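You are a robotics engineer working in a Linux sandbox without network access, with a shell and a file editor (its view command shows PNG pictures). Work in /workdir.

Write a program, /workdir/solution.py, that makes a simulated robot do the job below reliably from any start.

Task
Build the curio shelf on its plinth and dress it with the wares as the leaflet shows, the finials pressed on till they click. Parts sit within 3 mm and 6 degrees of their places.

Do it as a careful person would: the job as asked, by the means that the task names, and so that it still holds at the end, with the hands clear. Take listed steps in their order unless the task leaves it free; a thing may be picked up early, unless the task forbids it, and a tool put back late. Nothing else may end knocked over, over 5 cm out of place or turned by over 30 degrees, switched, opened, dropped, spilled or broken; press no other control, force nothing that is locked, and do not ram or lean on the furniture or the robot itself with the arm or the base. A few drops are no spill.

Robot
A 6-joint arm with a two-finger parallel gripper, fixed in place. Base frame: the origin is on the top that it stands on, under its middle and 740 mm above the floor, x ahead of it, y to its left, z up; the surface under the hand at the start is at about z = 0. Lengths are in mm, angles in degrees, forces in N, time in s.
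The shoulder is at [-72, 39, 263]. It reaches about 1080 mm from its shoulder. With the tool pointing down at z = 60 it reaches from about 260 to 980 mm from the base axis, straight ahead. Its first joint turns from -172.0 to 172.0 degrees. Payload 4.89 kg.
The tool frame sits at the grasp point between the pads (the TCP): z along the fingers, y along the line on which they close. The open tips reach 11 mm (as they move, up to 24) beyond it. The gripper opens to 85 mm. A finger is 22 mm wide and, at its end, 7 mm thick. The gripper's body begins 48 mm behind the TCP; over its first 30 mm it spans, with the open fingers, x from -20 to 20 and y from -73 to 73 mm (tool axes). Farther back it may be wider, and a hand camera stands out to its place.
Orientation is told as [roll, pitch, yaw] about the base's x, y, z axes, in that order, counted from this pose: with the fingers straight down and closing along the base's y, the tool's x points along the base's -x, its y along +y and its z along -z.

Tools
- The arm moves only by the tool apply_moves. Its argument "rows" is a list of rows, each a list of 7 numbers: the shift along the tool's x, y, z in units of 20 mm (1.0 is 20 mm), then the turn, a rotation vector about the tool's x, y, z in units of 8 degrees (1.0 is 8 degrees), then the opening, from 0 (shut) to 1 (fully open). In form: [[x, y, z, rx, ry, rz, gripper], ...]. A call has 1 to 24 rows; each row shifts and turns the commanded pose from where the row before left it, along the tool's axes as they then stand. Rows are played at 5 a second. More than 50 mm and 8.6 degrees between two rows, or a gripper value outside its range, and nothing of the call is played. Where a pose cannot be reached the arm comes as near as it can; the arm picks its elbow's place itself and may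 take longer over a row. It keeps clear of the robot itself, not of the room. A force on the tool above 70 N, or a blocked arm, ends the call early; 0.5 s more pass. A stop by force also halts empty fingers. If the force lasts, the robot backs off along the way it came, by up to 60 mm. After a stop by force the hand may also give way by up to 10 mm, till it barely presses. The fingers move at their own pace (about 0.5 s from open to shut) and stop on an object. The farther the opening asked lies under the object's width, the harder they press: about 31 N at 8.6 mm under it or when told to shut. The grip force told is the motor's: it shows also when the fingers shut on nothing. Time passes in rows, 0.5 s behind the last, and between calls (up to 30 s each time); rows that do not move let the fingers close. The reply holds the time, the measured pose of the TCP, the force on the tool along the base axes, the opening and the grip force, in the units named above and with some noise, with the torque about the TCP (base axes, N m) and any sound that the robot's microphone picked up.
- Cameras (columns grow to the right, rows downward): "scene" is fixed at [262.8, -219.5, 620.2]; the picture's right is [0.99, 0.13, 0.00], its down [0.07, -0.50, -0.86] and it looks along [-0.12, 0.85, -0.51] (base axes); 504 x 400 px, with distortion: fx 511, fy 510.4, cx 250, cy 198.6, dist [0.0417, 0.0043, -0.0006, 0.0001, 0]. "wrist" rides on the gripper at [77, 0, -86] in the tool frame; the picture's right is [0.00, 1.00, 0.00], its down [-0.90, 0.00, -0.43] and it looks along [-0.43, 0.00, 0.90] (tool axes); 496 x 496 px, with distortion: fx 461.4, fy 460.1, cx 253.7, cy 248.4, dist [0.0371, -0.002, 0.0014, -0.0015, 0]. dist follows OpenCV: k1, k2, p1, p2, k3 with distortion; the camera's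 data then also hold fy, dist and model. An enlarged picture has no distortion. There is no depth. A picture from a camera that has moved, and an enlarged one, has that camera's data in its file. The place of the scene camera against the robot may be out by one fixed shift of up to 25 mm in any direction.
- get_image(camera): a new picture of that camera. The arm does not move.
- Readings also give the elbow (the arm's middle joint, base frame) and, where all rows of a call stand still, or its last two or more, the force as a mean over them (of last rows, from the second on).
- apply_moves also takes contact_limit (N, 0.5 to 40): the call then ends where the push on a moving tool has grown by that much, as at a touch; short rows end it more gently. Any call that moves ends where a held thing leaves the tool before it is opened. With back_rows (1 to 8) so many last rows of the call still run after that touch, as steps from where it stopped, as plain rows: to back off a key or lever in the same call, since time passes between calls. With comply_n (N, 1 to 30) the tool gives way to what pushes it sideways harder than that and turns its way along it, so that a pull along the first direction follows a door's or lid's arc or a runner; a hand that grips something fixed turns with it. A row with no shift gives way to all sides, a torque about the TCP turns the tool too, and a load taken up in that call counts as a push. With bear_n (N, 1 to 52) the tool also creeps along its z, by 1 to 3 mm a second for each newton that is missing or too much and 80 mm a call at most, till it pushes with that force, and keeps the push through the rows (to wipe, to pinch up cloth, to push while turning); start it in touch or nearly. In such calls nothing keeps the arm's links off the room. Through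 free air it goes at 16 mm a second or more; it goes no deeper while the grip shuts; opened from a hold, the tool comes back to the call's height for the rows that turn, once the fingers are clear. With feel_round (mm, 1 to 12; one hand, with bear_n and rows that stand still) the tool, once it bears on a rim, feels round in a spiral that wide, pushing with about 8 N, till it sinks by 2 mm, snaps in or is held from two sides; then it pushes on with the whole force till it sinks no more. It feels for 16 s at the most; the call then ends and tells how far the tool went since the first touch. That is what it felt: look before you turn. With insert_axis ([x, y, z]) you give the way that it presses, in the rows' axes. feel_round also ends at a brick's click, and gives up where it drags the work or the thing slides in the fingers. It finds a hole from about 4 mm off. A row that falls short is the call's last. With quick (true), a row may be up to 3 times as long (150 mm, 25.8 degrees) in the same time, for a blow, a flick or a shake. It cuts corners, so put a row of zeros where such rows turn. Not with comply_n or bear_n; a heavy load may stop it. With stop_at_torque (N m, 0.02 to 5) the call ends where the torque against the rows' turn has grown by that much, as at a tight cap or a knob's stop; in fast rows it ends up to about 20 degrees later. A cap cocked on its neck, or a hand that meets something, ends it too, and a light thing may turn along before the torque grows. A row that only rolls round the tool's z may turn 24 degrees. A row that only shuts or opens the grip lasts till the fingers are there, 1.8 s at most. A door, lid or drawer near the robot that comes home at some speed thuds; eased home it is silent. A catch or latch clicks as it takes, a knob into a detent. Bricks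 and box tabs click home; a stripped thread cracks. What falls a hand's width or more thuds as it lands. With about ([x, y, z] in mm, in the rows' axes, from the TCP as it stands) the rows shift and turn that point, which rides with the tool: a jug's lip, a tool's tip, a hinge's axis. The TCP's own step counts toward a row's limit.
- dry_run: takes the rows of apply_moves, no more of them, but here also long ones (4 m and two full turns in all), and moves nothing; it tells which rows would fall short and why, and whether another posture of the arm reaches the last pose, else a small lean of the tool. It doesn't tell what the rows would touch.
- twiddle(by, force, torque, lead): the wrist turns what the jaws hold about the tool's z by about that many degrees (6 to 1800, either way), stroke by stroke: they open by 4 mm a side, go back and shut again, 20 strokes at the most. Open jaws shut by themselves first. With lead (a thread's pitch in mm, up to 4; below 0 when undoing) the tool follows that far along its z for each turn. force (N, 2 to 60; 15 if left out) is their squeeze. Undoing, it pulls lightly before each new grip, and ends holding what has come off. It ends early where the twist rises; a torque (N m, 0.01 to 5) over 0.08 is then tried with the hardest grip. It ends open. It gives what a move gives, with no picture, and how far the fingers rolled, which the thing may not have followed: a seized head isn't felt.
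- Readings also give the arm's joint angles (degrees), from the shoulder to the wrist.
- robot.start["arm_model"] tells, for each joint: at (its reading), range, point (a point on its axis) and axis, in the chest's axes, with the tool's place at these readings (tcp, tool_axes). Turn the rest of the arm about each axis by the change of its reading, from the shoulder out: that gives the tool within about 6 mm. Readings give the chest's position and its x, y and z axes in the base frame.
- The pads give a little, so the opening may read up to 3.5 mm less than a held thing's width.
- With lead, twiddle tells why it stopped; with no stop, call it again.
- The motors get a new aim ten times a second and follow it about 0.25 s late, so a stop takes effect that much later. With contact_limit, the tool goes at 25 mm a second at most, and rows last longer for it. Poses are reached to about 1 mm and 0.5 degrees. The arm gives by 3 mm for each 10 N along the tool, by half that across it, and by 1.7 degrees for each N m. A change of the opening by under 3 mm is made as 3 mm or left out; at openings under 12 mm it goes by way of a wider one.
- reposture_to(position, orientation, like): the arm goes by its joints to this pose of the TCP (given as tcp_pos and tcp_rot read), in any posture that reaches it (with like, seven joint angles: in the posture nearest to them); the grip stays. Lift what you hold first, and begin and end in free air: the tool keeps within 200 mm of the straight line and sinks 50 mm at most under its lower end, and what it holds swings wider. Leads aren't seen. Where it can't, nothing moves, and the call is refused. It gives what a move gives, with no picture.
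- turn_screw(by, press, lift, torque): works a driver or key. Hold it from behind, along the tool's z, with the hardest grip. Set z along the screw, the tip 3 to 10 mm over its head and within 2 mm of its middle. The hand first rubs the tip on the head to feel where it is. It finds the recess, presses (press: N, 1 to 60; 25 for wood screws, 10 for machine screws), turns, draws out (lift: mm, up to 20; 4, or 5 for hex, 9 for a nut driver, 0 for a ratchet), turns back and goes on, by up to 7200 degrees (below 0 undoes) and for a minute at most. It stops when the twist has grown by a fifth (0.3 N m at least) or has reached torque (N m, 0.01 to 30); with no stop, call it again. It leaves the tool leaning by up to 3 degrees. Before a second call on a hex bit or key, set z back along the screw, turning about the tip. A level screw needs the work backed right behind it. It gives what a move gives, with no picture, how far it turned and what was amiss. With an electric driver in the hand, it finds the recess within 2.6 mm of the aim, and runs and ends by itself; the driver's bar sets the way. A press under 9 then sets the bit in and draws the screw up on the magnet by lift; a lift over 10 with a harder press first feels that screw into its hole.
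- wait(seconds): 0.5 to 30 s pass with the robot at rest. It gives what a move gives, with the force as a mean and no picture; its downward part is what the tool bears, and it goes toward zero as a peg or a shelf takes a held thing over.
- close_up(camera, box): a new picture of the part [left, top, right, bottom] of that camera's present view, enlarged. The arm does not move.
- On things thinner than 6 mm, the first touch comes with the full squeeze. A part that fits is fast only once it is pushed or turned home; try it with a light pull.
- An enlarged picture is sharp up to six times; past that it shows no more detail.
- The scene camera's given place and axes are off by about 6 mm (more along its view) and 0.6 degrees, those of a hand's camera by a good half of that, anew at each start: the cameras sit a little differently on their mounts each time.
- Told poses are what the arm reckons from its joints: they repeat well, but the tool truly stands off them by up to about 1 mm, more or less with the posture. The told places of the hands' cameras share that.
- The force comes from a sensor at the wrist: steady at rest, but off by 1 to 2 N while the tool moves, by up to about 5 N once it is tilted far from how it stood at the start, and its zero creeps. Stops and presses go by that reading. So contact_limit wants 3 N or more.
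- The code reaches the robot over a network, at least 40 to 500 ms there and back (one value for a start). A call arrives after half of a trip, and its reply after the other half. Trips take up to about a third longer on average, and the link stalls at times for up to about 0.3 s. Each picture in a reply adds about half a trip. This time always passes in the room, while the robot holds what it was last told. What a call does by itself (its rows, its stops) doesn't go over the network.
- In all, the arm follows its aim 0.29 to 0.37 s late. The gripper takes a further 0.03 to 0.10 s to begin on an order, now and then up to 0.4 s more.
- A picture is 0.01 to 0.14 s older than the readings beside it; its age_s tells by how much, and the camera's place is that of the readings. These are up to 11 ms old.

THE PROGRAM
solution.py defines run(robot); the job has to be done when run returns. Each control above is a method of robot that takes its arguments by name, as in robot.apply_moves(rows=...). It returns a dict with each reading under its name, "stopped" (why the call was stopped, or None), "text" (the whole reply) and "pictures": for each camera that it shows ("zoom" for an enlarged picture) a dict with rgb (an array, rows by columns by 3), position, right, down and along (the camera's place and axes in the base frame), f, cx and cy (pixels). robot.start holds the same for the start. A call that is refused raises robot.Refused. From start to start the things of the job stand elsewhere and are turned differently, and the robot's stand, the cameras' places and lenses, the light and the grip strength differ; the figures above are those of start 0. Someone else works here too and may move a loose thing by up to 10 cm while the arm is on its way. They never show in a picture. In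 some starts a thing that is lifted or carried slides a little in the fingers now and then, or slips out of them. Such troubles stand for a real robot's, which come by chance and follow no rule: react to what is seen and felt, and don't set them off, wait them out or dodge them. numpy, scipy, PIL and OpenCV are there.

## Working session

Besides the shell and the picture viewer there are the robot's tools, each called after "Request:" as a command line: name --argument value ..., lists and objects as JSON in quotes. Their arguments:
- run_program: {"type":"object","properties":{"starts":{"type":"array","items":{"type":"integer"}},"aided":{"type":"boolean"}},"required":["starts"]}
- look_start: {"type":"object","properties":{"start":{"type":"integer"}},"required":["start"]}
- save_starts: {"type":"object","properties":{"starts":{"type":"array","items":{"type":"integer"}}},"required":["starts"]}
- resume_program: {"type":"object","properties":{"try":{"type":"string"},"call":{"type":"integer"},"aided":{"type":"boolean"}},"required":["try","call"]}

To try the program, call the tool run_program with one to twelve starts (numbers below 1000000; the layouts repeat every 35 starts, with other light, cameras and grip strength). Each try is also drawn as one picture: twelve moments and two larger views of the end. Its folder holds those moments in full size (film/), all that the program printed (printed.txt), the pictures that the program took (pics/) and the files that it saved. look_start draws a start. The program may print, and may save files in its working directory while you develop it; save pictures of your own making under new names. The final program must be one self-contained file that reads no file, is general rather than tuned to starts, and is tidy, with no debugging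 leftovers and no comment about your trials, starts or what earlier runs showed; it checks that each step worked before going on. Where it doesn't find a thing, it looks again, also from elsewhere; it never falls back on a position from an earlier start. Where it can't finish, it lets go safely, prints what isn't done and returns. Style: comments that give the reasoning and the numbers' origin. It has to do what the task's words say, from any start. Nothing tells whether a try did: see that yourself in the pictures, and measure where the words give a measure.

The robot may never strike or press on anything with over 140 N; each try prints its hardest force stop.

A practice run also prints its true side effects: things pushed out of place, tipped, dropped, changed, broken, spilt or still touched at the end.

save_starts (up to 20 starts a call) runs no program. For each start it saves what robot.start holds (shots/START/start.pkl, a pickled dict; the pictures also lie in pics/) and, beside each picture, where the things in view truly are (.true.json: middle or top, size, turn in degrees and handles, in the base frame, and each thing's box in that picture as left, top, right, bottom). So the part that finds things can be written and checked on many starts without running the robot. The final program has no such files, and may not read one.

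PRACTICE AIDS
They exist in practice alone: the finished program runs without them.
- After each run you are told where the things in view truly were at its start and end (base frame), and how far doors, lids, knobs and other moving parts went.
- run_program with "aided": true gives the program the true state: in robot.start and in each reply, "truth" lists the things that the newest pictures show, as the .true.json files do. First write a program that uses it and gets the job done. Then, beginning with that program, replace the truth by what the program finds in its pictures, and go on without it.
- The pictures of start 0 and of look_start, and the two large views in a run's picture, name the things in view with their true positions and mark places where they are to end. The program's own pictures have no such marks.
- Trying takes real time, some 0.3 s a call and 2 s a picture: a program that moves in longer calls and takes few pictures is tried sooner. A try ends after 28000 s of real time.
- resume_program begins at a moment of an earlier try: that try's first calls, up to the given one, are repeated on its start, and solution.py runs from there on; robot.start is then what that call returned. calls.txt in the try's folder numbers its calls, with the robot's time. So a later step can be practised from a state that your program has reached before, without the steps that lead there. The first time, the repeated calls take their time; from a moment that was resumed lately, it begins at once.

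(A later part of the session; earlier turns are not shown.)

```bash
cd /workdir/dev; cat e_job.py
```

```text
# ------------------------------------------------------------------------------------------------
# Ways to hold the parts
# ------------------------------------------------------------------------------------------------

# hold: the hand's pose in the part's frame; width: of the part between the pads; cost: what is
# given away in hold and in view next to a plain grip from above, counted in degrees of lean.
Grip = namedtuple("Grip", "cost width hold")

FINGER_ROOM = 16        # the fingers open this much wider than the part
SQUEEZE = 12            # and are told to shut this much narrower: that gives their full force
LEANS = (0, 12, -12, 24, -24, 36, -36, 45, -45, 52, -52)


def pinches(shape, upright):
    """Where a part can be pinched, in its own frame: where it is widest, above its middle of weight.

    Each is a cost, a point, the heading of the line between the pads, the part's width there, and
    how far up the pads the point should lie.
    """
    if shape in BOARDS:
        end = shape.high[0] - 13
        return [(0.7 * abs(x), (x, 0, 5), 90, 58, 8) for x in (0, 20, -20, 40, -40, end, -end)]
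    if shape in UPRIGHTS:
        return [(0, (0, 0, shape.high[2] - 22), 90, 58, 19)]
    if shape is TEAPOT:
        return [(0.3 * abs(a), (0, 0, 24), 90 + a, 63, 17) for a in (0, 18, -18, 35, -35)]
    height, width, inset = ((25.8, 48, 19) if shape in CUPS else (47.5, 47, 18) if shape is VASE else
                            (21, 10, 6) if shape is LID else (12, 15, 8) if upright else (17, 15, 8))
    return [(0, (0, 0, height), a, width, inset) for a in range(10, 180, 20)]


def grips(shape, T):
    """The grips from above on a part at pose T."""
    # The fingertips keep 1.5 mm above the table, or above the lid's dome.
    floor = carry(T, shape.corners)[:, 2].min() + (13.5 if shape is LID and is_upright(T) else 1.5)
    for cost, point, across, width, inset in pinches(shape, is_upright(T)):
        point, axis = carry(T, point), (T @ turn(Z, across))[:3, 0]
        for side, lean in itertools.product((90, -90), LEANS if abs(axis[2]) < 0.15 else ()):
            # Where that is too low, the point is taken nearer to the pad's lowest corner.
            sin, cos = np.sin(np.radians(lean)), np.cos(np.radians(lean))
            share = min(1, (point[2] - floor) / (inset * cos + 11 * abs(sin)))
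            aside = 11 * (1 - share) * np.sign(lean)
            tool = (hand_pose(point, heading(axis) + side, lean)
                    @ shift(aside, 0, share * inset - finger_reach(width)))
            grip = Grip(cost, width, inverse(T) @ tool)
            if clearance(hand_skin(open_gap(grip)), [(shape, inverse(grip.hold))]) > 0.5:
                yield grip


def open_gap(grip):
    return min(grip.width + FINGER_ROOM, FULL_GAP)


def lean_of(tool):
    return angle_between(tool[:3, 2], -Z)


def drawn_back(tool, shape, T):
    """The pose from which to go for a grip: the fingertips 25 mm clear of the part, 55 at least."""
    top = -carry(inverse(tool) @ T, shape.corners)[:, 2].min()
    return tool @ shift(0, 0, -np.clip(top + 45, 55, 85))


def entry_depth(shape):
    """How far above its seat a part first meets what guides it in."""
    return (9 if shape in BOARDS + UPRIGHTS else PIN_HEIGHT if shape is FINIAL
            else 8.5 if shape is LID else RECESS_DEPTH)


# ------------------------------------------------------------------------------------------------
# The job
# ------------------------------------------------------------------------------------------------

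ATTEMPTS = 10           # for each part, the moves that only turn it or put it aside included


class Job(Bench):
    """Plans, takes and places the parts, one after another."""

    def __init__(self, arm):
        super().__init__(arm)
        self.failed = []        # the hand's poses in grips on the present part that came to nothing

    # ---- Planning

    def grip_room(self, part, grip, T):
        """The least room for the hand at a grip on the part at pose T, and on its ways in and out."""
        tool, gap = T @ grip.hold, open_gap(grip)
        if carry(tool, hand_skin(gap))[:, 2].min() < 0.5:
            return -np.inf
        poses = [tool, *line(tool, drawn_back(tool, part.shape, T), 25), raised(tool, 30)]
        slack = min(arm_at(U)[1] for U in poses)
        return -np.inf if slack < 3 else min(slack - 1, hand_clearance(poses, gap, self.obstacles(part)))

    def best_move(self, part, start, goals, steepest=55, accept=lambda goal: True):
        """The best grip that takes the part from start to one of the goals, and that goal; or None.

        A start of None stands for the grip in which the part is held now.
        """
        choice = ([Grip(0, self.arm.gap, inverse(self.grip))] if start is None
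                  else grips(part.shape, start))
        options = []
        for grip, goal in itertools.product(choice, goals):
            ends = [goal] if start is None else [start, goal]
            tools = [T @ grip.hold for T in ends]
            if lean_of(tools[-1]) < steepest:
                # Least roll at the wrist keeps the camera on the robot's side, and the moves short.
                cost = grip.cost + sum(lean_of(T) / 2 + 3 * abs(posture(T)[5]) for T in tools)
                cost += 40 * sum(np.linalg.norm(difference(T, tools[0])) < 22 for T in self.failed)
                options.append((cost, grip, ends))
        known = {}

        def drawback(grip, T):
            """What a tight or hidden place adds to the cost."""
            key = tuple((T @ grip.hold).round(1).flat)
            if key not in known:
                room = self.grip_room(part, grip, T)
                known[key] = np.inf if room < 2 else (
                    2 * max(0, 9 - room) + 40 * (1 - self.sight(part, T, T @ grip.hold)))
            return known[key]
        best, least_cost = None, np.inf
        for cost, grip, ends in sorted(options, key=lambda option: option[0]):
            for T in ends:
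                cost += drawback(grip, T) if cost < least_cost else 0
            if cost < least_cost and accept(ends[-1]):
                best, least_cost = (grip, ends[-1]), cost
        return best

    def move_home(self, part, start):
        # A finial is pressed on along the fingers, so it has to be stood up first.
        steepest = 30 if part.shape is FINIAL else 55
        return self.best_move(part, start, like_poses(part.shape, self.seat(part)), steepest)

    def parking(self, part, rest):
        """Lists of poses in which the part could be put down so, the better lists first."""
        if part.shape in UPRIGHTS and is_upright(rest):     # a tenon is too thin to stand on
            return [like_poses(part.shape, part.stand)]
        return [[shift(*spot) @ turn(Z, yaw) @ rest for yaw in range(0, 360, 30)]
                for spot in self.free_spots(part)]

    def move_aside(self, part, start, turns=1):
        """A move to a free spot from where the part can go home, or be stood up first; or None."""
        ways = [] if is_upright(start) else [np.eye(4)]
        ways += [shift(*-start[:3, 3] * (1, 1, 0)) @ start][:turns]
        known = {}

        def leads_on(goal):
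            key = tuple(goal[:3, 3 if is_spun(part.shape, goal) else slice(None)].round(1).flat)
            if key not in known:
                with self.at_turn_of(part):
                    known[key] = self.move_home(part, goal) or self.move_aside(part, goal, 0)
            return known[key]
        for goals in (goals for rest in ways for goals in self.parking(part, rest)):
            move = self.best_move(part, start, goals, accept=leads_on)
            if move:
                return move
        return None

    @contextlib.contextmanager
    def at_turn_of(self, part):
        """Imagines the shelf as it will stand when the part's turn has come."""
        earlier = [(p, p.pose) for p in self.parts[:self.parts.index(part)] if not p.done]
        for p, _ in earlier:
            p.pose, p.done = self.plinth.pose @ p.place, True
        yield
        for p, T in earlier:
            p.pose, p.done = T, False

    def best_room(self, part):
        """The most room that any grip on the part has; 5 mm are as good as more."""
        most = 0
        for grip in grips(part.shape, part.pose):
            most = max(most, self.grip_room(part, grip, part.pose))
            if most >= 5:
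                return 5
        return most

    def should_fetch(self, part):
        """Whether the part is better taken now than at its turn: the outstretched arm lies low."""
        with self.at_turn_of(part):
            later = self.best_room(part)
        return later < 5 and self.best_room(part) > max(later + 1, 2)

    # ---- Keeping track

    def refit(self, part, view):
        """Updates the pose of a part at rest from a picture; False if it isn't where it should be."""
        T, shape = part.pose, part.shape
        found = track(view, shape, T, lambda slide: on_level(
            T, 0.7, 0.3, 1.5 * slide, np.degrees(1.5 * slide / shape.radius)), self.things(part))
        dbg(' refit',part.name,difference(T,found.pose),*found[1:])
        if merit(found) > GOOD_MERIT:
            part.pose = nearest_like(shape, found.pose, T)
        return merit(found) > GOOD_MERIT or found.seen < 40

    def see_held(self, view):
        """Updates how the held part sits in the fingers: it may have sagged, or swung between the pads."""
        part, pads = self.held, view.tool @ shift(0, 0, 8)
        T = view.tool @ self.grip
        rivals = [raised(pads @ turn(Y, swing) @ inverse(pads) @ T, -sag)
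                  for sag in (0, 7, 14) for swing in (0, -12, 12) if sag or swing]
        found = track(view, part.shape, T, lambda slide: in_fingers(part.shape, self.grip, 0.8 * slide),
                      self.things(part), rivals)
        dbg(' held',difference(T,found.pose),*found[1:])
        if found.seen < 15:
            return
        if merit(found) < 0.3:
            raise Trouble(f"the {part.name} doesn't show in the fingers as it should")
        self.grip = inverse(view.tool) @ found.pose

    def see_shelf(self, view):
        """Updates the pose of the plinth, and of all that stands on it, from its woodwork."""
        built = [self.plinth] + [p for p in self.parts if p.done]
        wood = [p for p in built if p.shape in (PLINTH, *BOARDS, *UPRIGHTS)]
        T = self.plinth.pose
        found = track(view, joined([(p.shape, p.place) for p in wood]), T,
                      lambda slide: on_level(T, 0.5, 0.05, slide, 0.4 * slide), self.things(*wood))
        dbg(' shelf',difference(T,found.pose),*found[1:])
        if found.seen < 150:        # a board in the hand can hide nearly all of it
            return
        if merit(found) < 0.35:
            raise Trouble("the shelf isn't where it was")
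        for p in built:
            p.pose = found.pose @ inverse(T) @ p.pose

    def seat(self, part, view=None):
        """The pose at which the part belongs, on what bears it as the picture shows that."""
        if view:
            self.see_shelf(view)
        bearers = [p for p in self.parts if p.done and p.place[2, 3] < part.place[2, 3]
                   and p.shape in (*BOARDS, TEAPOT)]
        if part.shape in BOARDS or not bearers:
            return self.plinth.pose @ part.place
        bearer = bearers[-1]
        if view:
            found = fit([view], bearer.shape, bearer.pose, (1, 1, 0.4, 0.1, 0.1, 0.5),
                        self.things(bearer), 2)
            dbg(' bearer',difference(bearer.pose,found.pose),*found[1:])
            bearer.pose = found.pose if merit(found) > GOOD_MERIT else bearer.pose
        T = bearer.pose @ inverse(bearer.place) @ part.place
        return flat(T, T[2, 3])

    def look_round(self, part):
        """Makes sure that the part, and all that could have been put beside it, lie where they did."""
        if not self.face(carry(part.pose, part.shape.middle), 400):
            return
        view = self.arm.look()
        for p in [p for p in self.loose() if apart(p.pose, part.pose) < 250]:
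            if not self.refit(p, view):
                close = self.inspect(p, p.pose)
                if merit(close) > GOOD_MERIT:
                    p.pose = close.pose
                else:
                    p.lose()

    # ---- Taking

    def take(self, part, grip):
        arm, shape = self.arm, part.shape
        tool = part.pose @ grip.hold
        self.failed.append(tool)
        arm.opening = open_gap(grip)
        self.travel(drawn_back(tool, shape, part.pose), [tool, raised(tool, 30)])
        if not self.refit(part, arm.look(shape, part.pose)):
            self.failed.pop()
            part.lose()
            raise Trouble(f"the {part.name} isn't where it was")
        tool = part.pose @ grip.hold
        back = drawn_back(tool, shape, part.pose)
        self.follow(line(arm.aim, back, 10) + line(back, tool @ shift(0, 0, -45), 15))
        if self.move(tool, 4, contact_limit=5):
            raise Trouble(f"the fingers met something on their way to the {part.name}")
        if not self.refit(part, arm.look(shape, part.pose)):
            self.failed.pop()
            part.lose()
            raise Trouble(f"the {part.name} isn't between the fingers")
        dbg(' at grip',difference(part.pose@grip.hold,arm.tool))
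        if apart(part.pose @ grip.hold, arm.tool) > 1.5:
            self.move(part.pose @ grip.hold, 2, contact_limit=5)
        arm.set_fingers(grip.width - SQUEEZE)
        dbg(' gap',arm.gap,grip.width,arm.force)
        # The pads give by up to 3.5 mm.
        if not -5 < arm.gap - grip.width < 3:
            arm.set_fingers(open_gap(grip))
            raise Trouble(f"the fingers didn't close on the {part.name} as they should")
        self.held, self.grip = part, inverse(arm.tool) @ part.pose
        if part.stand is not None and apart(part.pose, part.stand) < 10:
            part.stand = part.pose
        # Slowly while a tenon or a rim may still catch.
        out, clear = raised(arm.aim, 12), raised(arm.aim, 30)
        self.follow(line(arm.aim, out, 3) + line(out, clear, 9) + [clear])
        self.see_held(arm.look(shape, arm.tool @ self.grip))

    # ---- Placing

    def line_up(self, locate, height):
        """Brings the held part to height mm over the pose that locate(view) gives it.

        Returns the hand's pose that seats it. Part and seat are measured in the same picture,
        so the errors of camera and arm drop out.
        """
        for look in range(4):
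            view = self.arm.look()
            self.see_held(view)
            now = view.tool @ self.grip
            seat = nearest_like(self.held.shape, locate(view), now)
            tool, miss = seat @ inverse(self.grip), difference(raised(seat, height), now)
            dbg(' miss',miss)
            # The hand itself comes to rest up to 0.7 mm off its aim.
            if look and np.hypot(*miss[:2]) < 1 and np.abs(miss[3:]).max() < 0.8:
                break
            if self.room([raised(tool, height)]) < 0:
                raise Trouble(f"the {self.held.name} has slid too far in the fingers")
            self.follow(line(self.arm.aim, raised(tool, height), 6, 3) + [raised(tool, height)])
        return tool

    def feel_down(self, tool, seated):
        """Lowers the hand to pose tool by feel, giving way where a chamfer leads the part aside.

        Returns whether it got to under seated mm from there. Some 5 N on a board's free end would
        tip it up, so the push is kept under 4 N; the arm gives by about 0.3 mm for each newton.
        """
        arm, heights = self.arm, []
        self.follow([arm.aim] * 3)
        rest = arm.force
        while len(heights) < 6 or heights[-6] - heights[-1] > 0.5:
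            push = arm.force - rest
            heights.append(arm.tool[2, 3] - tool[2, 3])
            if push[2]>1 or np.hypot(*push[:2])>.6: dbg('  feel',heights[-1],tool[:3,:3].T@(arm.tool-tool)[:3,3],tool[:3,:3].T@push)
            if heights[-1] < -1 or heights[-1] < seated and push[2] > 2:
                break
            aside = np.clip(0.35 * push[:2], -0.6, 0.6) * (np.hypot(*push[:2]) > 0.5)
            self.follow([shift(*aside, np.clip(0.4 * (push[2] - 3.8), -1.2, 0.5)) @ arm.aim] * 3)
        dbg(' down',heights[-1],difference(tool,arm.tool),arm.force-rest,len(heights))
        return heights[-1] < seated

    def lower(self, locate):
        """Lets the held part down into its seat; where it catches, again a little to one side."""
        part = self.held
        above = entry_depth(part.shape) + 3
        for dx, dy in ((0, 0), (0, 0), (2, 0), (-2, 0), (0, 2), (0, -2)):
            tool = self.line_up(locate, above) @ self.grip @ shift(dx, dy, 0) @ inverse(self.grip)
            self.move(raised(tool, above), 3)
            # A finial's last millimetres need the firm push.
            if self.feel_down(tool, 4 if part.shape is FINIAL else 2):
                return
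            self.move(raised(self.arm.aim, 10), 3)
        raise Trouble(f"the {part.name} doesn't go into its place")

    def press(self, part):
        """Presses a finial onto its pin with one fingertip, till it clicks.

        It stands outside the uprights, where the push would tip the board up. So the hand is
        rolled till the other fingertip is 4.5 mm over the board's middle, to hold that down: the
        finial's last 1.2 mm and the give of the wrist take up the rest.
        """
        arm, top = self.arm, carry(part.pose, FINIAL.high * Z)
        outward = heading(self.plinth.pose[:3, 0] * (part.place[0, 3] + 20))
        tip = FULL_GAP / 2 + 3.7
        roll = np.degrees(np.arcsin((FINIAL.high[2] + RECESS_DEPTH - 4.5) / (2 * tip)))
        tools = [hand_pose(top, outward - 90 * side) @ turn(X, -side * roll)
                 @ shift(0, -side * tip, -finger_reach(FULL_GAP)) for side in (1, -1)]
        arm.set_fingers(FULL_GAP)
        tool = min(tools, key=lambda T: abs(posture(T)[5]) + 10 * (self.room([raised(T, 15)]) < 5))
        self.travel(raised(tool, 25), [tool])
        self.move(raised(tool, 3), 6, contact_limit=5)
        clicks = arm.clicks
        while arm.clicks == clicks and arm.force[2] < 40 and arm.aim[2, 3] > tool[2, 3] - 20:
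            self.follow([raised(arm.aim, -1.5)])
            dbg(' press',arm.aim[2,3]-tool[2,3],difference(tool,arm.tool),arm.force,arm.gap,arm.clicks)
        self.follow(line(arm.aim, raised(tool, 3), 1.5) + line(raised(tool, 3), raised(tool, 30), 9))
        if arm.clicks == clicks:
            raise Trouble(f"the {part.name} didn't click")

    def let_go(self):
        """Opens the fingers and draws them back along their own line."""
        arm, part = self.arm, self.held
        part.pose, self.held = arm.tool @ self.grip, None
        arm.set_fingers(arm.gap + FINGER_ROOM)
        self.move(drawn_back(arm.aim, part.shape, part.pose), 10)

    def put_home(self, part, goal):
        """Puts the held part in its place on the shelf, and checks that it sits there."""
        arm, shape = self.arm, part.shape
        hover = raised(goal @ inverse(self.grip), entry_depth(shape) + SAG + 8)
        if shape in BOARDS:
            # A board hides what is under it, so the shelf is measured from beside it.
            self.travel(max((hover @ shift(0, y, 0) for y in (-60, 60)), key=lambda T: self.room([T])))
            view = arm.look()
            self.see_held(view)
            self.see_shelf(view)
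            seat = nearest_like(shape, self.seat(part), goal)
            self.move(raised(seat, entry_depth(shape) + SAG + 8) @ inverse(self.grip), 15)
        else:
            self.travel(hover)
        self.lower(lambda view: self.seat(part, view))
        self.let_go()

        view = arm.look()
        seat, spin = self.seat(part, view), 7 if shape is TEAPOT else 2
        found = track(view, shape, seat, lambda slide: on_level(seat, slide, slide, 2 * slide, spin * slide),
                      self.things(part))
        part.pose = nearest_like(shape, found.pose, seat)
        miss = difference(seat, part.pose)
        dbg(' placed',miss,*found[1:])
        if merit(found) < 0.3:
            part.lose()
            raise Trouble(f"the {part.name} didn't stay in its place")
        # Slots and pins leave no choice of place; a recess does, and gets a finer test.
        if (np.hypot(*miss[:2]) > (2 if entry_depth(shape) == RECESS_DEPTH else 3)
                or miss[2] > 3 or np.abs(miss[3:]).max() > 3.5):
            raise Trouble(f"the {part.name} doesn't sit well")
        if shape is FINIAL:
            part.pose = seat
            self.press(part)
        part.done = True

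    def put_aside(self, part, goal):
        """Puts the held part down at a pose on the table, or in the rack."""
        arm = self.arm
        self.travel(raised(goal @ inverse(self.grip), 30))
        if goal[2, 3] > 10 and part.shape in UPRIGHTS:
            self.lower(lambda view: goal)
        else:
            with contextlib.suppress(Trouble):      # however it sits, the touch will tell
                self.see_held(arm.look(part.shape, arm.tool @ self.grip))
            tool = nearest_like(part.shape, goal, arm.aim @ self.grip) @ inverse(self.grip)
            self.follow(line(arm.aim, raised(tool, 6), 4) + line(raised(tool, 6), raised(tool, -2), 1.5),
                        contact_limit=4)
            dbg(' aside',difference(tool,self.arm.tool),self.arm.force)
        self.let_go()
        part.pose = nearest_like(part.shape, goal, part.pose)
        if not self.refit(part, arm.look(part.shape, part.pose)):
            part.lose()

    def put_down(self):
        """Rids the hand of the part that it holds, standing it up if that can be done."""
        part = self.held
        for rest in [np.eye(4)] + rests(part.shape):
            for goals in self.parking(part, rest):
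                move = self.best_move(part, None, goals, 62)
                if move:
                    with contextlib.suppress(Trouble):
                        self.put_aside(part, move[1])
                    if not self.held:
                        return
                    self.back_off()
        raise Trouble(f"there is no place to put down the {part.name}")

    def back_off(self):
        """Draws the hand out of whatever it was doing: a load straight up, bare fingers along their line."""
        aim = self.arm.aim
        self.move(raised(aim, 20) if self.held else aim @ shift(0, 0, -45), 5, contact_limit=15)

    # ---- The whole

    def advance(self, part):
        """One try at getting the part into its place, or to where it can be taken better."""
        if self.held:
            self.put_down()
        if part in self.loose():
            self.look_round(part)
        for lost in self.parts:
            if lost.pose is None:
                self.find_again(lost)
        its_turn = all(p.done for p in self.parts[:self.parts.index(part)])
        home = its_turn and self.move_home(part, part.pose)
        move = home or self.move_aside(part, part.pose)
        if not move:
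            raise Trouble(f"there is no way to take the {part.name}")
        grip, goal = move
        dbg('==',part.name,'home' if home else 'aside',part.pose[:3,3],goal[:3,3],np.degrees(posture(part.pose@grip.hold)[3:]).round(),np.degrees(posture(goal@grip.hold)[3:]).round())
        self.take(part, grip)
        (self.put_home if home else self.put_aside)(part, goal)

    def work_on(self, part, finished, attempts):
        """Tries so often at most to get on with the part, till finished() is true."""
        self.failed = []
        for _ in range(attempts):
            if finished():
                break
            dbgsnap(self)
            try:
                self.advance(part)
            except Trouble as trouble:
                dbg('TROUBLE',trouble)
                print(f"Trying again: {trouble}.")
                with contextlib.suppress(Trouble):
                    self.back_off()
        return finished()

    def build(self):
        for part in self.parts:
            if part.done: continue
            for later in self.loose():
                self.work_on(later, lambda: later is part or later.pose is not None
                             and not self.should_fetch(later), 3)
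            if not self.work_on(part, lambda: part.done, ATTEMPTS):
                raise Trouble(f"the {part.name} couldn't be put in its place")


def run(robot):
    job = Job(Arm(robot))
    job.survey()
    job.build()
```

```bash
cd /workdir/dev; cat wrap.py build.sh dv.py resume.py tr.sh top.py t30.py ed.py; ls ..; ls ../runs 2>/dev/null | tail -20
```

```text
# ---- DEV WRAPPER ----
import pickle, time, traceback
np.set_printoptions(precision=2,suppress=True,linewidth=200)
class Logged:
    def __init__(s,robot): s.robot=robot; s.start=robot.start; s.Refused=robot.Refused; s.log=[('start',{},s.strip(robot.start))]
    @staticmethod
    def strip(r):
        r=dict(r); r['pictures']={k:{a:b for a,b in p.items() if a!='rgb'} for k,p in r.get('pictures',{}).items()}; return r
    def __getattr__(s,name):
        def call(**kw):
            r=getattr(s.robot,name)(**kw); s.log.append((name,kw,s.strip(r))); return r
        return call
_run=run
def run(robot):
    global LOG
    LOG=Logged(robot); t0=time.time()
    try: _run(LOG)
    except BaseException: print(' | '.join(l.strip() for l in traceback.format_exc().split('\n')[3:] if '~~' not in l and '^^' not in l)[-330:])
    finally:
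        dbgsnap(JOB); pickle.dump(SNAPS,open('snaps.pkl','wb'))
        pickle.dump(LOG.log,open('log.pkl','wb')); pickle.dump(FITS,open('fits.pkl','wb')); open('trace.txt','w').write('\n'.join(TRACE))
        print('calls',len(LOG.log),'real %.0f cpu %.0f'%(time.time()-t0,time.process_time()))
TRACE=[]
def dbg(*a):
    TRACE.append('[%d] '%(len(LOG.log)-1)+' '.join('%.2f'%x if isinstance(x,float) else str(x) for x in a))
FITS=[]
def dbgname(shape):
    return next((k for k,v in globals().items() if v is shape),None) or (shape.solids,shape.rims)
def dbgfit(views,shape,start,whiten,others,reach,T):
    if len(views)<3: FITS.append(dict(call=len(LOG.log)-1,calls=[v.call for v in views],shape=dbgname(shape),start=start,whiten=whiten,others=[(dbgname(s),U) for s,U in others],reach=reach,T=T,mount=views[0].optics.mount_error,table=views[0].optics.table))
_init=View.__init__
def _view_init(s,*a): _init(s,*a); s.call=len(LOG.log)-1
View.__init__=_view_init
def snapshot(job):
    a=job.arm
    return dict(call=len(LOG.log)-1,mount=a.optics.mount_error,table=a.optics.table,aim=a.aim,tool=a.tool,gap=a.gap,opening=a.opening,offset=a.offset,
        parts=[{k:v for k,v in vars(p).items() if k not in('shape','place')} for p in job.parts+[job.plinth,job.rack,job.leaflet]],
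        held=job.parts.index(job.held) if job.held else None,grip=job.grip,outline=job.outline,bearing=job.bearing,
        fixed=[(s.colour,s.solids,T) for s,T in job.fixed],clutter=[(np.packbits(c.away==0),c.high[2]) for c,T in job.clutter])
def restore(job,S):
    a=job.arm; a.optics.mount_error,a.optics.table,a.optics.calibrated=S['mount'],S['table'],True
    a.aim,a.tool,a.gap,a.opening,a.offset=S['aim'],S['tool'],S['gap'],S['opening'],S['offset']
    for p,d in zip(job.parts+[job.plinth,job.rack,job.leaflet],S['parts']): vars(p).update({k:v for k,v in d.items() if k!='place'})
    job.held=None if S['held'] is None else job.parts[S['held']]; job.grip=S['grip']; job.outline=S['outline']; job.bearing=S['bearing']
    job.fixed=[(STAND,np.eye(4))]+list(walls(job.outline))
    job.clutter=[(Clutter(np.unpackbits(b).reshape(520,520)>0,h),np.eye(4)) for b,h in S['clutter']]
SNAPS=[]
def dbgsnap(job): SNAPS.append(snapshot(job))
_jinit=Job.__init__
def _job_init(s,arm):
    global JOB
    arm.robot.start['pictures'].setdefault('scene',dict(position=[0,0,900.],along=[1,0,-1.]))
    _jinit(s,arm); JOB=s
    if RESUME:
        import base64,zlib
        S=pickle.loads(zlib.decompress(base64.b64decode(RESUME))); s.survey=lambda: restore(s,S)
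Job.__init__=_job_init
RESUME=None
#!/bin/bash
# build.sh file... : dev build with the logging wrapper
cd /workdir/dev; cat a_shapes.py b_vision.py c_arm.py "$@" wrap.py > ../solution.py; python3 -m py_compile ../solution.py
"""offline helpers"""
import pickle,time,sys,os
HERE=os.path.dirname(os.path.abspath(__file__))
for f in ('a_shapes.py','b_vision.py','c_arm.py','d_world.py','e_job.py'):
    if os.path.exists(f'{HERE}/{f}'): exec(compile(open(f'{HERE}/{f}').read(),f,'exec'))
from mont import mont
np.set_printoptions(precision=2,suppress=True,linewidth=200)
def told(r): return pose(r['tcp_pos'],Rotation.from_euler('xyz',r['tcp_rot'],degrees=True).as_matrix()@np.diag([-1.,1,-1]))
def oldviews(path,optics):
    return [View(p,r['finger_gap'],optics) for n,p,r,t in pickle.load(open(path,'rb')) if p is not None and n not in('grip','arm')]
def overlay(view,items,k=2,crop=None):
    im=cv2.resize(view.rgb[...,::-1].copy(),None,fx=k,fy=k,interpolation=cv2.INTER_CUBIC)
    allp=[]
    for j,(shape,T) in enumerate(items):
        idx,o=visible_edges(view,shape,T,[it for i,it in enumerate(items) if i!=j])
        if not len(idx): continue
        px=(view.project(carry(T,shape.point[idx]))[0]+.5)*k-.5
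        if j==0: allp=px
        for p,oo in zip(px,o): cv2.circle(im,(int(p[0]*8),int(p[1]*8)),8,(0,255,0) if oo else (255,255,0),-1,cv2.LINE_AA,3)
    c,_=cv2.findContours(cv2.resize(view.fingers,None,fx=k,fy=k),0,1); cv2.drawContours(im,c,-1,(255,0,255),1)
    if crop and len(allp):
        m=(allp.min(0)+allp.max(0))/2; h=(allp.max(0)-allp.min(0)).max()/2+crop
        x0,y0=np.maximum(m-h,0).astype(int); im=im[y0:int(m[1]+h),x0:int(m[0]+h)]
    return im
def load(run):
    """log entries with rgb put back"""
    import glob
    d=glob.glob(f'/workdir/runs/{run}')[-1]; L=pickle.load(open(d+'/log.pkl','rb'))
    fs=sorted(glob.glob(d+'/pics/*.png'),key=lambda f:(int(os.path.basename(f).split('_')[0]),f))
    ps=[p for n,kw,r in L for k,p in sorted(r['pictures'].items())]
    if len(fs)!=len(ps): print('pictures',len(fs),len(ps))
    for f,p in zip(fs,ps): p['rgb']=cv2.imread(f)[...,::-1].copy()
    return L
def views_of(L,optics):
    V={}; gap=85
    for i,(n,kw,r) in enumerate(L):
        gap=r.get('finger_gap',gap)
        if i:
            for p in r['pictures'].values():
                if 'rgb' in p: V[i]=View(p,gap,optics)
    return V
def truths(L):
    tr={}
    for n,kw,r in L:
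        for th in r.get('truth') or []: tr[(th['name'],tuple(th['centre']))]=th
    return list(tr.values())
def dbg(*a): print(*['%.2f'%x if isinstance(x,float) else x for x in a])

def dbgfit(*a): pass
def rundir(run):
    import glob
    return glob.glob(f'/workdir/runs/{run}*')[-1]
class Replay:
    def __init__(s,run):
        s.d=rundir(run); s.L=load(os.path.basename(s.d)); s.F=pickle.load(open(s.d+'/fits.pkl','rb')); s.op=Optics(); s.op.calibrated=True; s.V={}
        s.op.mount_error=s.F[-1]['mount']; s.op.table=s.F[-1]['table']
    def view(s,i):
        if i not in s.V:
            gap=next(r['finger_gap'] for n,kw,r in s.L[i::-1] if 'finger_gap' in r)
            s.V[i]=View(next(iter(s.L[i][2]['pictures'].values())),gap,s.op)
        return s.V[i]
    @staticmethod
    def shape(n): return globals()[n] if isinstance(n,str) else Shape('wood',*n)
    def fits(s,lo,hi=None):
        return [dict(f,name=f['shape'] if isinstance(f['shape'],str) else 'frame',shape=s.shape(f['shape']),others=[(s.shape(n),U) for n,U in f['others']],views=[s.view(i) for i in f['calls']]) for f in s.F if lo<=f['call']<=(hi or lo)]
def draw(view,shape,T,others,k=3,gain=1.0,crop=30):
    im=cv2.resize(view.rgb[...,::-1].copy(),None,fx=k,fy=k,interpolation=cv2.INTER_CUBIC); im=np.clip(im*gain,0,255).astype(np.uint8)
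    s=EdgeSearch(view,shape,T,others,1.0)
    if len(s.points):
        ok=((np.abs(s.misses(T))<np.maximum(0.6*s.scale,1.3)[:,None])&(s.strength>0)).any(1); px=(s.pixels+.5)*k-.5
        for p,o in zip(px,ok): cv2.circle(im,(int(p[0]*8),int(p[1]*8)),10,(0,255,0) if o else (255,0,255),-1,cv2.LINE_AA,3)
        m=(px.min(0)+px.max(0))/2; h=(px.max(0)-px.min(0)).max()/2+crop*k
        x0,y0=np.maximum(m-h,0).astype(int); im=im[y0:int(m[1]+h),x0:int(m[0]+h)]
    return im

_w=open(HERE+'/wrap.py').read(); exec(_w[_w.index('def restore'):_w.index('SNAPS=[]')])
def dbgsnap(job): pass
class FakeArm:
    def __init__(s): s.robot=s; s.start={'pictures':{'scene':dict(position=[0,0,900.],along=[1,0,-1.])}}; s.optics=Optics()
def job_at(run,i=-1):
    S=pickle.load(open(rundir(run)+'/snaps.pkl','rb'))[i]; j=Job(FakeArm()); restore(j,S); return j
"""resume.py run index : embeds a snapshot in solution.py; prints the call to resume from"""
import pickle,glob,sys,zlib,base64
d=glob.glob(f'/workdir/runs/{sys.argv[1]}*')[-1]; S=pickle.load(open(d+'/snaps.pkl','rb'))[int(sys.argv[2])]
open('/workdir/solution.py','a').write('\nRESUME=%r\n'%base64.b64encode(zlib.compress(pickle.dumps(S)))); print(d,S['call'],sum(p['done'] for p in S['parts']))
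#!/bin/bash
# tr.sh run [n]
tail -n ${2:-30} $(ls -d /workdir/runs/$1* | tail -1)/trace.txt | cut -c1-220
"""top.py run idx : plan view of a snapshot"""
from dv import *
def plan(j,S=0.8,extra=()):
    im=np.full((900,900,3),255,np.uint8); c=carry(pose(WAIST)@turn(Z,j.bearing),480*X)[:2]
    def px(p): p=np.asarray(p); return np.c_[450+(p[:,0]-c[0])*S*.8,450-(p[:,1]-c[1])*S*.8].round().astype(np.int32)
    for k,(cl,T) in enumerate(j.clutter):
        r,cc=np.nonzero(cl.away==0)
        for q in px(np.c_[cc,r]*5-1300): cv2.circle(im,tuple(map(int,q)),2,(200-60*k,)*3,-1)
    cv2.polylines(im,[px(j.outline)],True,(0,0,0),1)
    for p in [j.plinth,j.rack,j.leaflet]+j.parts:
        if p.pose is None: continue
        for s in p.shape.solids: cv2.polylines(im,[cv2.convexHull(px(carry(p.pose,s)))],True,(0,0,200) if not p.done else (0,150,0),1)
        if not p.done and p.shape not in UPRIGHTS: cv2.putText(im,p.name,tuple(map(int,px(p.pose[None,:3,3])[0])),0,.4,(200,0,0),1)
    cv2.circle(im,tuple(map(int,px(WAIST[None])[0])),int(926*S*.8),(0,200,200),1); cv2.circle(im,tuple(map(int,px(WAIST[None])[0])),5,(0,0,0),-1)
    for T in extra:
        for q in px(carry(T,hand_skin(74))): im[np.clip(q[1],0,899),np.clip(q[0],0,899)]=(255,0,255)
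        sp=arm_at(T)[0]
        if sp is not None:
            for q,r in zip(px(sp),sp[:,3]): cv2.circle(im,tuple(map(int,q)),int(r*S*.8),(255,150,255),1)
    return im
if __name__=='__main__':
    ims=[plan(job_at(r,int(sys.argv[1]))) for r in sys.argv[2:]]
    mont(ims,'../v/a.png',min(len(ims),2 if len(ims)<5 else 3),900 if len(ims)<3 else 640)
from dv import *
import sys,collections
j=job_at(sys.argv[1],int(sys.argv[2])); part=[p for p in j.parts if p.name==sys.argv[3]][0]
print(part.pose[:3,3],heading(part.pose[:3,0]),'leaflet',j.leaflet.pose[:3,3],heading(j.leaflet.pose[:3,0]),'outline',j.outline.round().tolist())
names=[p.name for p in [j.plinth,j.rack,j.leaflet]+j.parts if p.pose is not None and p is not part]+['stand']+['wall']*(len(j.fixed)-1)+['clutter']*3
obs=j.obstacles(part); rows=[]
for g in grips(part.shape,part.pose):
    tool=part.pose@g.hold
    poses=[tool,*line(tool,drawn_back(tool,part.shape,part.pose),25),raised(tool,30)]
    if any(arm_at(T)[1]<0 for T in poses): rows.append((-999,'reach',lean_of(tool),g)); continue
    r=[hand_clearance(poses,open_gap(g),[o]) for o in obs]; k=int(np.argmin(r))
    rows.append((r[k],names[k],lean_of(tool),g))
print(collections.Counter(r[1] for r in rows))
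for r in sorted(rows,key=lambda r:-r[0])[:12]: print('%.1f'%r[0],r[1],'lean %.0f'%r[2],r[3].hold[:3,3],np.degrees(posture(part.pose@r[3].hold)[3:]).round(), 'tablez %.1f'%carry(part.pose@r[3].hold,hand_skin(open_gap(r[3])))[:,2].min())
def sub(f,a,b,n=1):
    s=open(f).read(); assert s.count(a)>=1,(f,a); open(f,'w').write(s.replace(a,b) if n==0 else s.replace(a,b,n))
def cut(f,a,b,new):
    s=open(f).read(); i=s.index(a); j=s.index(b,i) if b else len(s); open(f,'w').write(s[:i]+new+s[j:])
__pycache__
dev
dev_bak_031
dev_old1
pics
runs
shots
solution.py
start0
tab.py
tab2.py
v
030_start4
030_start5
031_start0
031_start1
031_start2
031_start4
031_start5
031_start7
032_start10
032_start11
032_start12
032_start13
032_start14
032_start15
032_start16
032_start3
032_start6
032_start7
032_start8
032_start9
```

```bash
cd /workdir; ls shots | tr '\n' ' '; cat tab2.py; ls shots/0 shots/0/pics
```

```text
0 1 10 11 12 13 14 15 16 17 18 19 2 20 21 22 23 24 25 26 27 28 29 3 30 31 32 33 34 4 5 6 7 8 9 import json,pickle,numpy as np
np.set_printoptions(precision=1,suppress=True,linewidth=200)
for s in range(35):
    d=pickle.load(open(f'shots/{s}/start.pkl','rb'))
    T={}
    for c in ('scene','wrist'):
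        for t in json.load(open(f'shots/{s}/pics/000_{c}.true.json'))['things']:
            T[(t['name'],tuple(t['centre']))]=t
    def g(n): return [t for (a,b),t in T.items() if a==n]
    def f(n): return ' '.join('(%d,%d,%d)'%(t['centre'][0],t['centre'][1],t['yaw']) for t in g(n))
    m=d['arm_model']; c=d['pictures']['scene']; w=d['pictures']['wrist']
    hit=c['position']-c['along']*c['position'][2]/c['along'][2]
    j0=np.array(d['chest position'])+np.array(m['point'][0])
    far=max(T.values(),key=lambda t:np.hypot(t['centre'][0]-j0[0],t['centre'][1]-j0[1]) if 'leaf' not in t['name'] else 0)
    print(s,j0,np.round(d['joint angles']).astype(int),'cam',c['position'].astype(int),'hit',hit[:2].astype(int),'f',w['f'],'far',far['name'][:11],int(np.hypot(far['centre'][0]-j0[0],far['centre'][1]-j0[1])),'leaf',f('curio shelf leaflet'),'fin',f('brass finial'))
for s in range(35):
    for c in ('scene','wrist'):
        for t in json.load(open(f'shots/{s}/pics/000_{c}.true.json'))['things']:
            if 'finial' in t['name'] and s<12: print(t)
shots/0:
pics
start.pkl

shots/0/pics:
000_scene.json
000_scene.png
000_scene.true.json
000_wrist.json
000_wrist.png
000_wrist.true.json
```

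```bash
cd /workdir/dev; python3 top.py -1 032_start6 032_start9 032_start11 032_start12; cat t35.py t33.py
```

```text
from dv import *
def survey_views(run,n=10):
    L=load(os.path.basename(rundir(run))); op=Optics(); V=[v for i,v in views_of(L,op).items() if 1<i<33 and L[i][0]=='get_image' and v.tool[2,3]>400][:n]
    sc=L[0][2]['pictures']['scene']; eye,along=np.array(sc['position']),np.array(sc['along']); b=heading(eye-along*eye[2]/along[2]-WAIST)
    op.learn_table(V,carry(pose((*WAIST[:2], 0)) @ turn(Z, b), 450 * X)); return V,op,L,b
if __name__=='__main__':
    for run in sys.argv[1:]:
        V,op,L,b=survey_views(run); centre=carry(pose(WAIST) @ turn(Z, b), 600 * X)
        o=Clutter.table_outline(V); sides=np.linalg.norm(o-np.roll(o,1,0),axis=1)
        pl=search(V,PLINTH,np.eye(4),centre,750,[],6)[0]
        f=search(V,LEAFLET,np.eye(4),centre,750,[(PLINTH,pl.pose)],6)
        print(run,len(V),'b %.0f'%b,op.table,sides[:2].round(),'plinth %.2f'%merit(pl),[(round(float(merit(g)),2),round(g.support,2),round(float(g.fill),2),g.pose[:2,3].round().tolist(),round(heading(g.pose[:3,0]))) for g in f[:2]])
from dv import *
for run in sys.argv[1:]:
    j=job_at(run,0); t=time.time(); out=[]
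    for p in j.parts:
        if p.pose is None: out.append(p.name+' UNSEEN'); continue
        if p in j.loose() and j.will_be_cut_off(p):
            m=j.move_aside(p,p.pose); out.append('%s r=%.0f cut off -> %s'%(p.name,np.hypot(*(p.pose[:3,3]-WAIST)[:2]),m and (m[1][:3,3].round(),round(lean_of(p.pose@m[0].hold)),round(j.grip_room(p,m[0],p.pose),1))))
        else:
            with j.at_turn_of(p):
                if not (j.move_home(p,p.pose) or j.move_aside(p,p.pose)): out.append(p.name+' NO MOVE')
    print(run,'%.0fs'%(time.time()-t),out)
```

View /workdir/v/a.png

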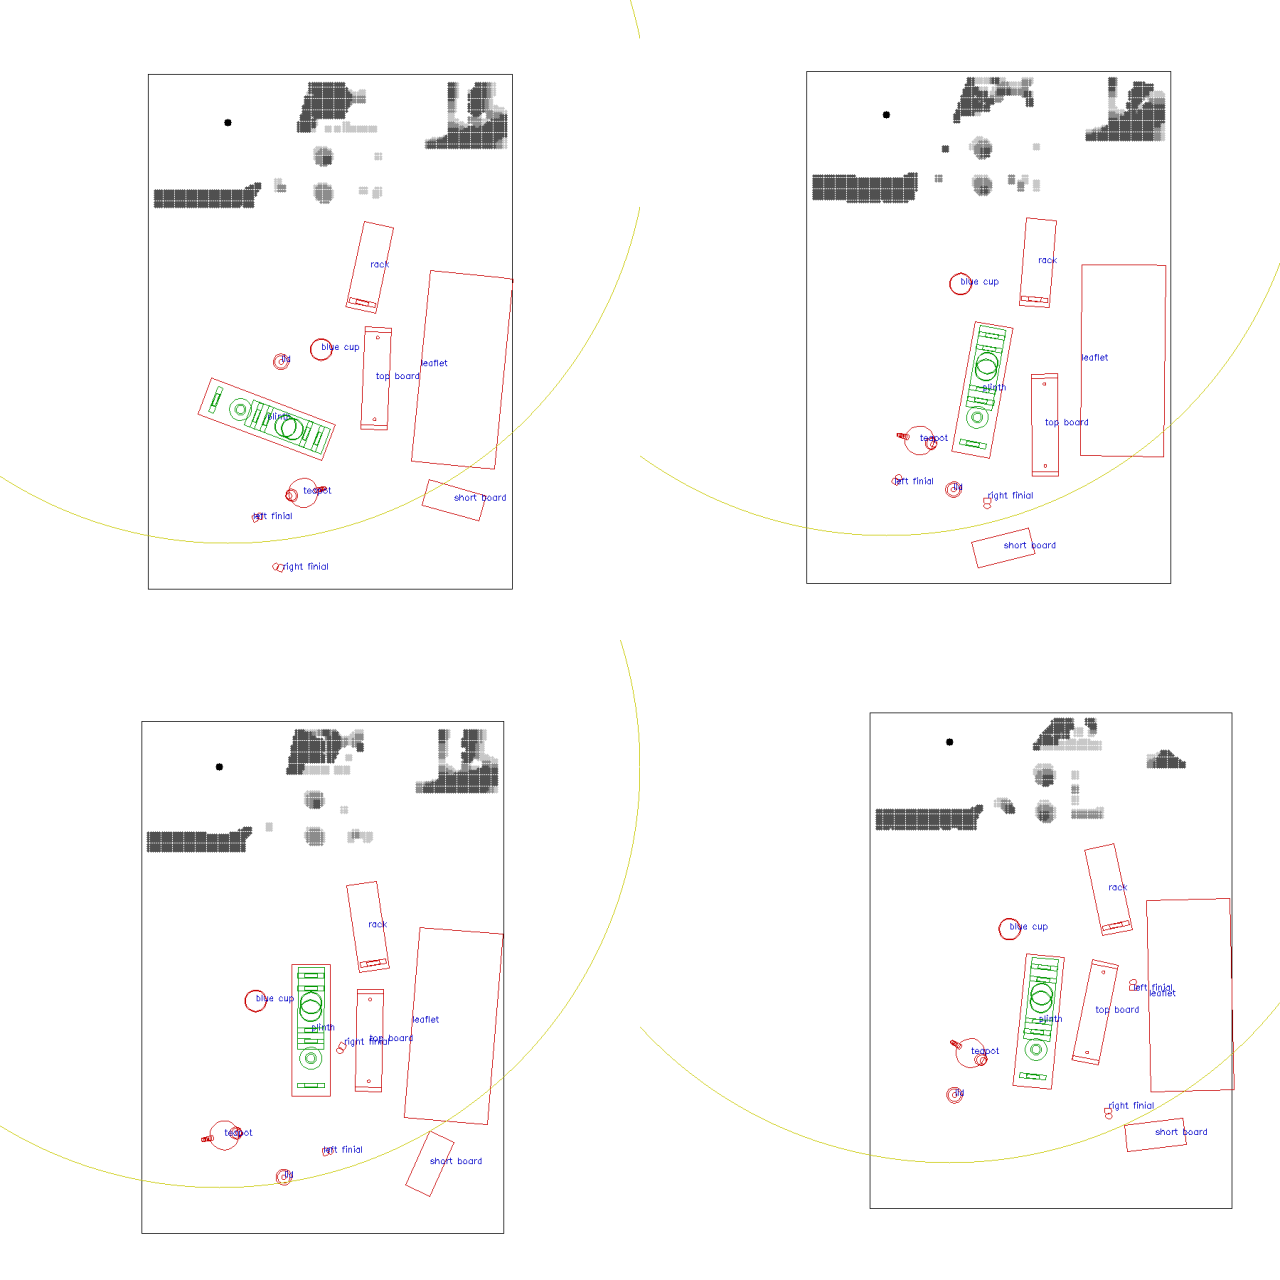

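```bash
cd /workdir/dev; ./tr.sh 032_start14 14; echo; grep -n "TROUBLE" ../runs/032_start13/trace.txt | head -20 | cut -c1-150; echo; grep -n -B14 -m1 "didn't click" ../runs/032_start7/trace.txt ../runs/032_start10/trace.txt | cut -c30-200 | tail -32
```

```text
[638] == right finial aside [ 167.67 -457.92    7.53] [ 167.63 -457.51    0.  ] [45. 60. 27.] [-10. 127.  73.]
[638] TROUBLE there is no clear way for the arm
[642]  refit right finial [ 0.    0.19 -0.06 -0.28 -0.   -0.  ] 0.74 0.9996102 101.73
[642] == right finial aside [ 167.82 -458.05    7.53] [ 167.63 -457.51    0.  ] [45. 60. 27.] [-10. 127.  73.]
[642] TROUBLE there is no clear way for the arm
[646]  refit right finial [ 0.02 -0.01  0.16  0.07 -0.   -0.  ] 0.81 0.9999489 101.73
[646] == right finial aside [ 167.67 -458.12    7.51] [ 167.63 -457.51    0.  ] [45. 60. 27.] [-10. 127.  73.]
[646] TROUBLE there is no clear way for the arm
[650]  refit right finial [ 0.02  0.02  0.05  0.11 -0.   -0.  ] 0.74 0.99982715 101.72
[650] == right finial aside [ 167.64 -458.16    7.49] [ 167.63 -457.51    0.  ] [45. 60. 27.] [-10. 127.  73.]
[650] TROUBLE there is no clear way for the arm
[654]  refit right finial [ 0.03 -0.03 -0.23  0.37  0.   -0.  ] 0.76 0.9997009 101.70
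[654] == right finial aside [ 167.83 -458.03    7.46] [ 167.63 -457.51    0.  ] [44. 60. 27.] [-10. 127.  73.]
[654] TROUBLE there is no clear way for the arm

23:[75] TROUBLE there is no way to take the long board
30:[79] TROUBLE there is no way to take the long board
37:[83] TROUBLE there is no way to take the long board
77:[138] TROUBLE there is no way to take the long board
83:[142] TROUBLE there is no way to take the long board
89:[146] TROUBLE there is no way to take the long board
111:[180] TROUBLE there is no way to take the long board
117:[184] TROUBLE there is no way to take the long board
123:[188] TROUBLE there is no way to take the long board
199:[288] TROUBLE the long board slipped out of the fingers
203:[298] TROUBLE the long board isn't where it was
294:[438] TROUBLE the short board slipped out of the fingers
388:[587] TROUBLE the left finial slipped out of the fingers
489:[732] TROUBLE the right finial didn't click
525:[782] TROUBLE the right finial didn't click
564:[841] TROUBLE the teapot slipped out of the fingers

418-[680]  press -1.34 [ 0.18 -0.55 -0.7   0.36  0.17 -0.15] [-1.   0.1  4.2] 85.10 1
419-[681]  press -2.84 [ 0.18 -0.81  0.38  0.66  0.17 -0.15] [-1.1  0.   7.5] 85.10 1
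420-[682]  press -4.34 [ 0.17 -1.11  0.86  0.76  0.17 -0.15] [-1.1  0.   8.7] 85.10 1
421-[683]  press -5.84 [ 0.07 -0.98  1.86  0.86  0.17 -0.15] [-0.6  0.   9.2] 85.10 1
422-[684]  press -7.34 [ 0.08 -0.38  2.23  1.06  0.17 -0.15] [-0.6 -0.1 12. ] 85.60 1
423-[685]  press -8.84 [-0.03 -1.33  2.56  1.16  0.17 -0.15] [-0.7  0.6 14.7] 85.60 1
424-[686]  press -10.34 [-0.23 -1.3   2.65  1.36  0.07 -0.12] [-0.8  0.7 16.3] 85.60 1
425-[687]  press -11.84 [-0.33 -1.55  2.92  1.56  0.07 -0.12] [-0.8  0.8 20.1] 85.60 1
426-[688]  press -13.34 [-0.43 -1.5   3.11  1.56  0.07 -0.12] [-1.2  0.8 22.3] 85.60 1
427-[689]  press -14.84 [-0.23 -1.46  3.31  1.76  0.07 -0.12] [-0.4  1.1 26.4] 85.60 1
428-[690]  press -16.34 [-0.34 -2.14  3.47  1.76  0.07 -0.12] [-1.1  1.1 28.7] 85.60 1
429-[691]  press -17.84 [-0.24 -2.12  3.56  1.86  0.07 -0.12] [-0.2  1.2 30.5] 85.60 1
430-[692]  press -19.34 [-0.14 -2.39  3.73  1.86 -0.03 -0.1 ] [ 0.   1.8 34.9] 85.60 1
431-[693]  press -20.84 [-0.34 -2.17  3.78  1.96  0.07 -0.12] [-1.4  1.7 36.5] 85.60 1
432:[694] TROUBLE the right finial didn't click

-445-[708]  press -1.00 [-0.34  0.13 -0.37 -0.46 -0.07 -0.15] [ 0.2 -0.8  4.2] 85.30 1
-446-[709]  press -2.50 [-0.69  0.24  0.17 -0.66 -0.04 -0.25] [-0.3 -0.7  6.4] 85.30 1
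-447-[710]  press -4.00 [-0.65 -0.06  0.61 -0.86 -0.14 -0.27] [-0.3 -0.1  8.4] 85.30 1
-448-[711]  press -5.50 [-0.16 -0.26  1.9  -0.96 -0.16 -0.18] [0.  0.1 9.5] 85.30 1
-449-[712]  press -7.00 [-0.87  0.18  2.11 -1.16 -0.14 -0.28] [-1.1  0.  12.2] 85.70 1
-450-[713]  press -8.50 [-0.71  0.34  2.45 -1.26 -0.24 -0.3 ] [ 0.  -0.9 15.8] 85.70 1
-451-[714]  press -10.00 [-1.08  0.14  2.51 -1.46 -0.14 -0.28] [-1.6 -0.5 18.4] 85.70 1
-452-[715]  press -11.50 [-1.16  0.5   2.7  -1.56 -0.23 -0.3 ] [-0.2 -0.9 20.8] 85.70 1
-453-[716]  press -13.00 [-1.3   0.11  2.91 -1.76 -0.33 -0.32] [-0.3 -0.8 25.4] 85.70 1
-454-[717]  press -14.50 [-1.4   0.5   3.41 -1.76 -0.33 -0.32] [-1.1 -1.3 27.5] 85.70 1
-455-[718]  press -16.00 [-1.49  0.43  3.61 -1.86 -0.33 -0.32] [-1.2 -1.9 31.9] 85.70 1
-456-[719]  press -17.50 [-1.59  0.39  3.7  -1.86 -0.43 -0.35] [-1.  -2.2 33.7] 85.70 1
-457-[720]  press -19.00 [-1.81  0.45  3.71 -1.96 -0.43 -0.35] [-1.5 -2.4 36.3] 85.70 1
-458-[721]  press -20.50 [-2.32  0.95  3.83 -2.06 -0.43 -0.35] [-2.6 -2.6 40.8] 85.70 1
:459:[722] TROUBLE the right finial didn't click
```

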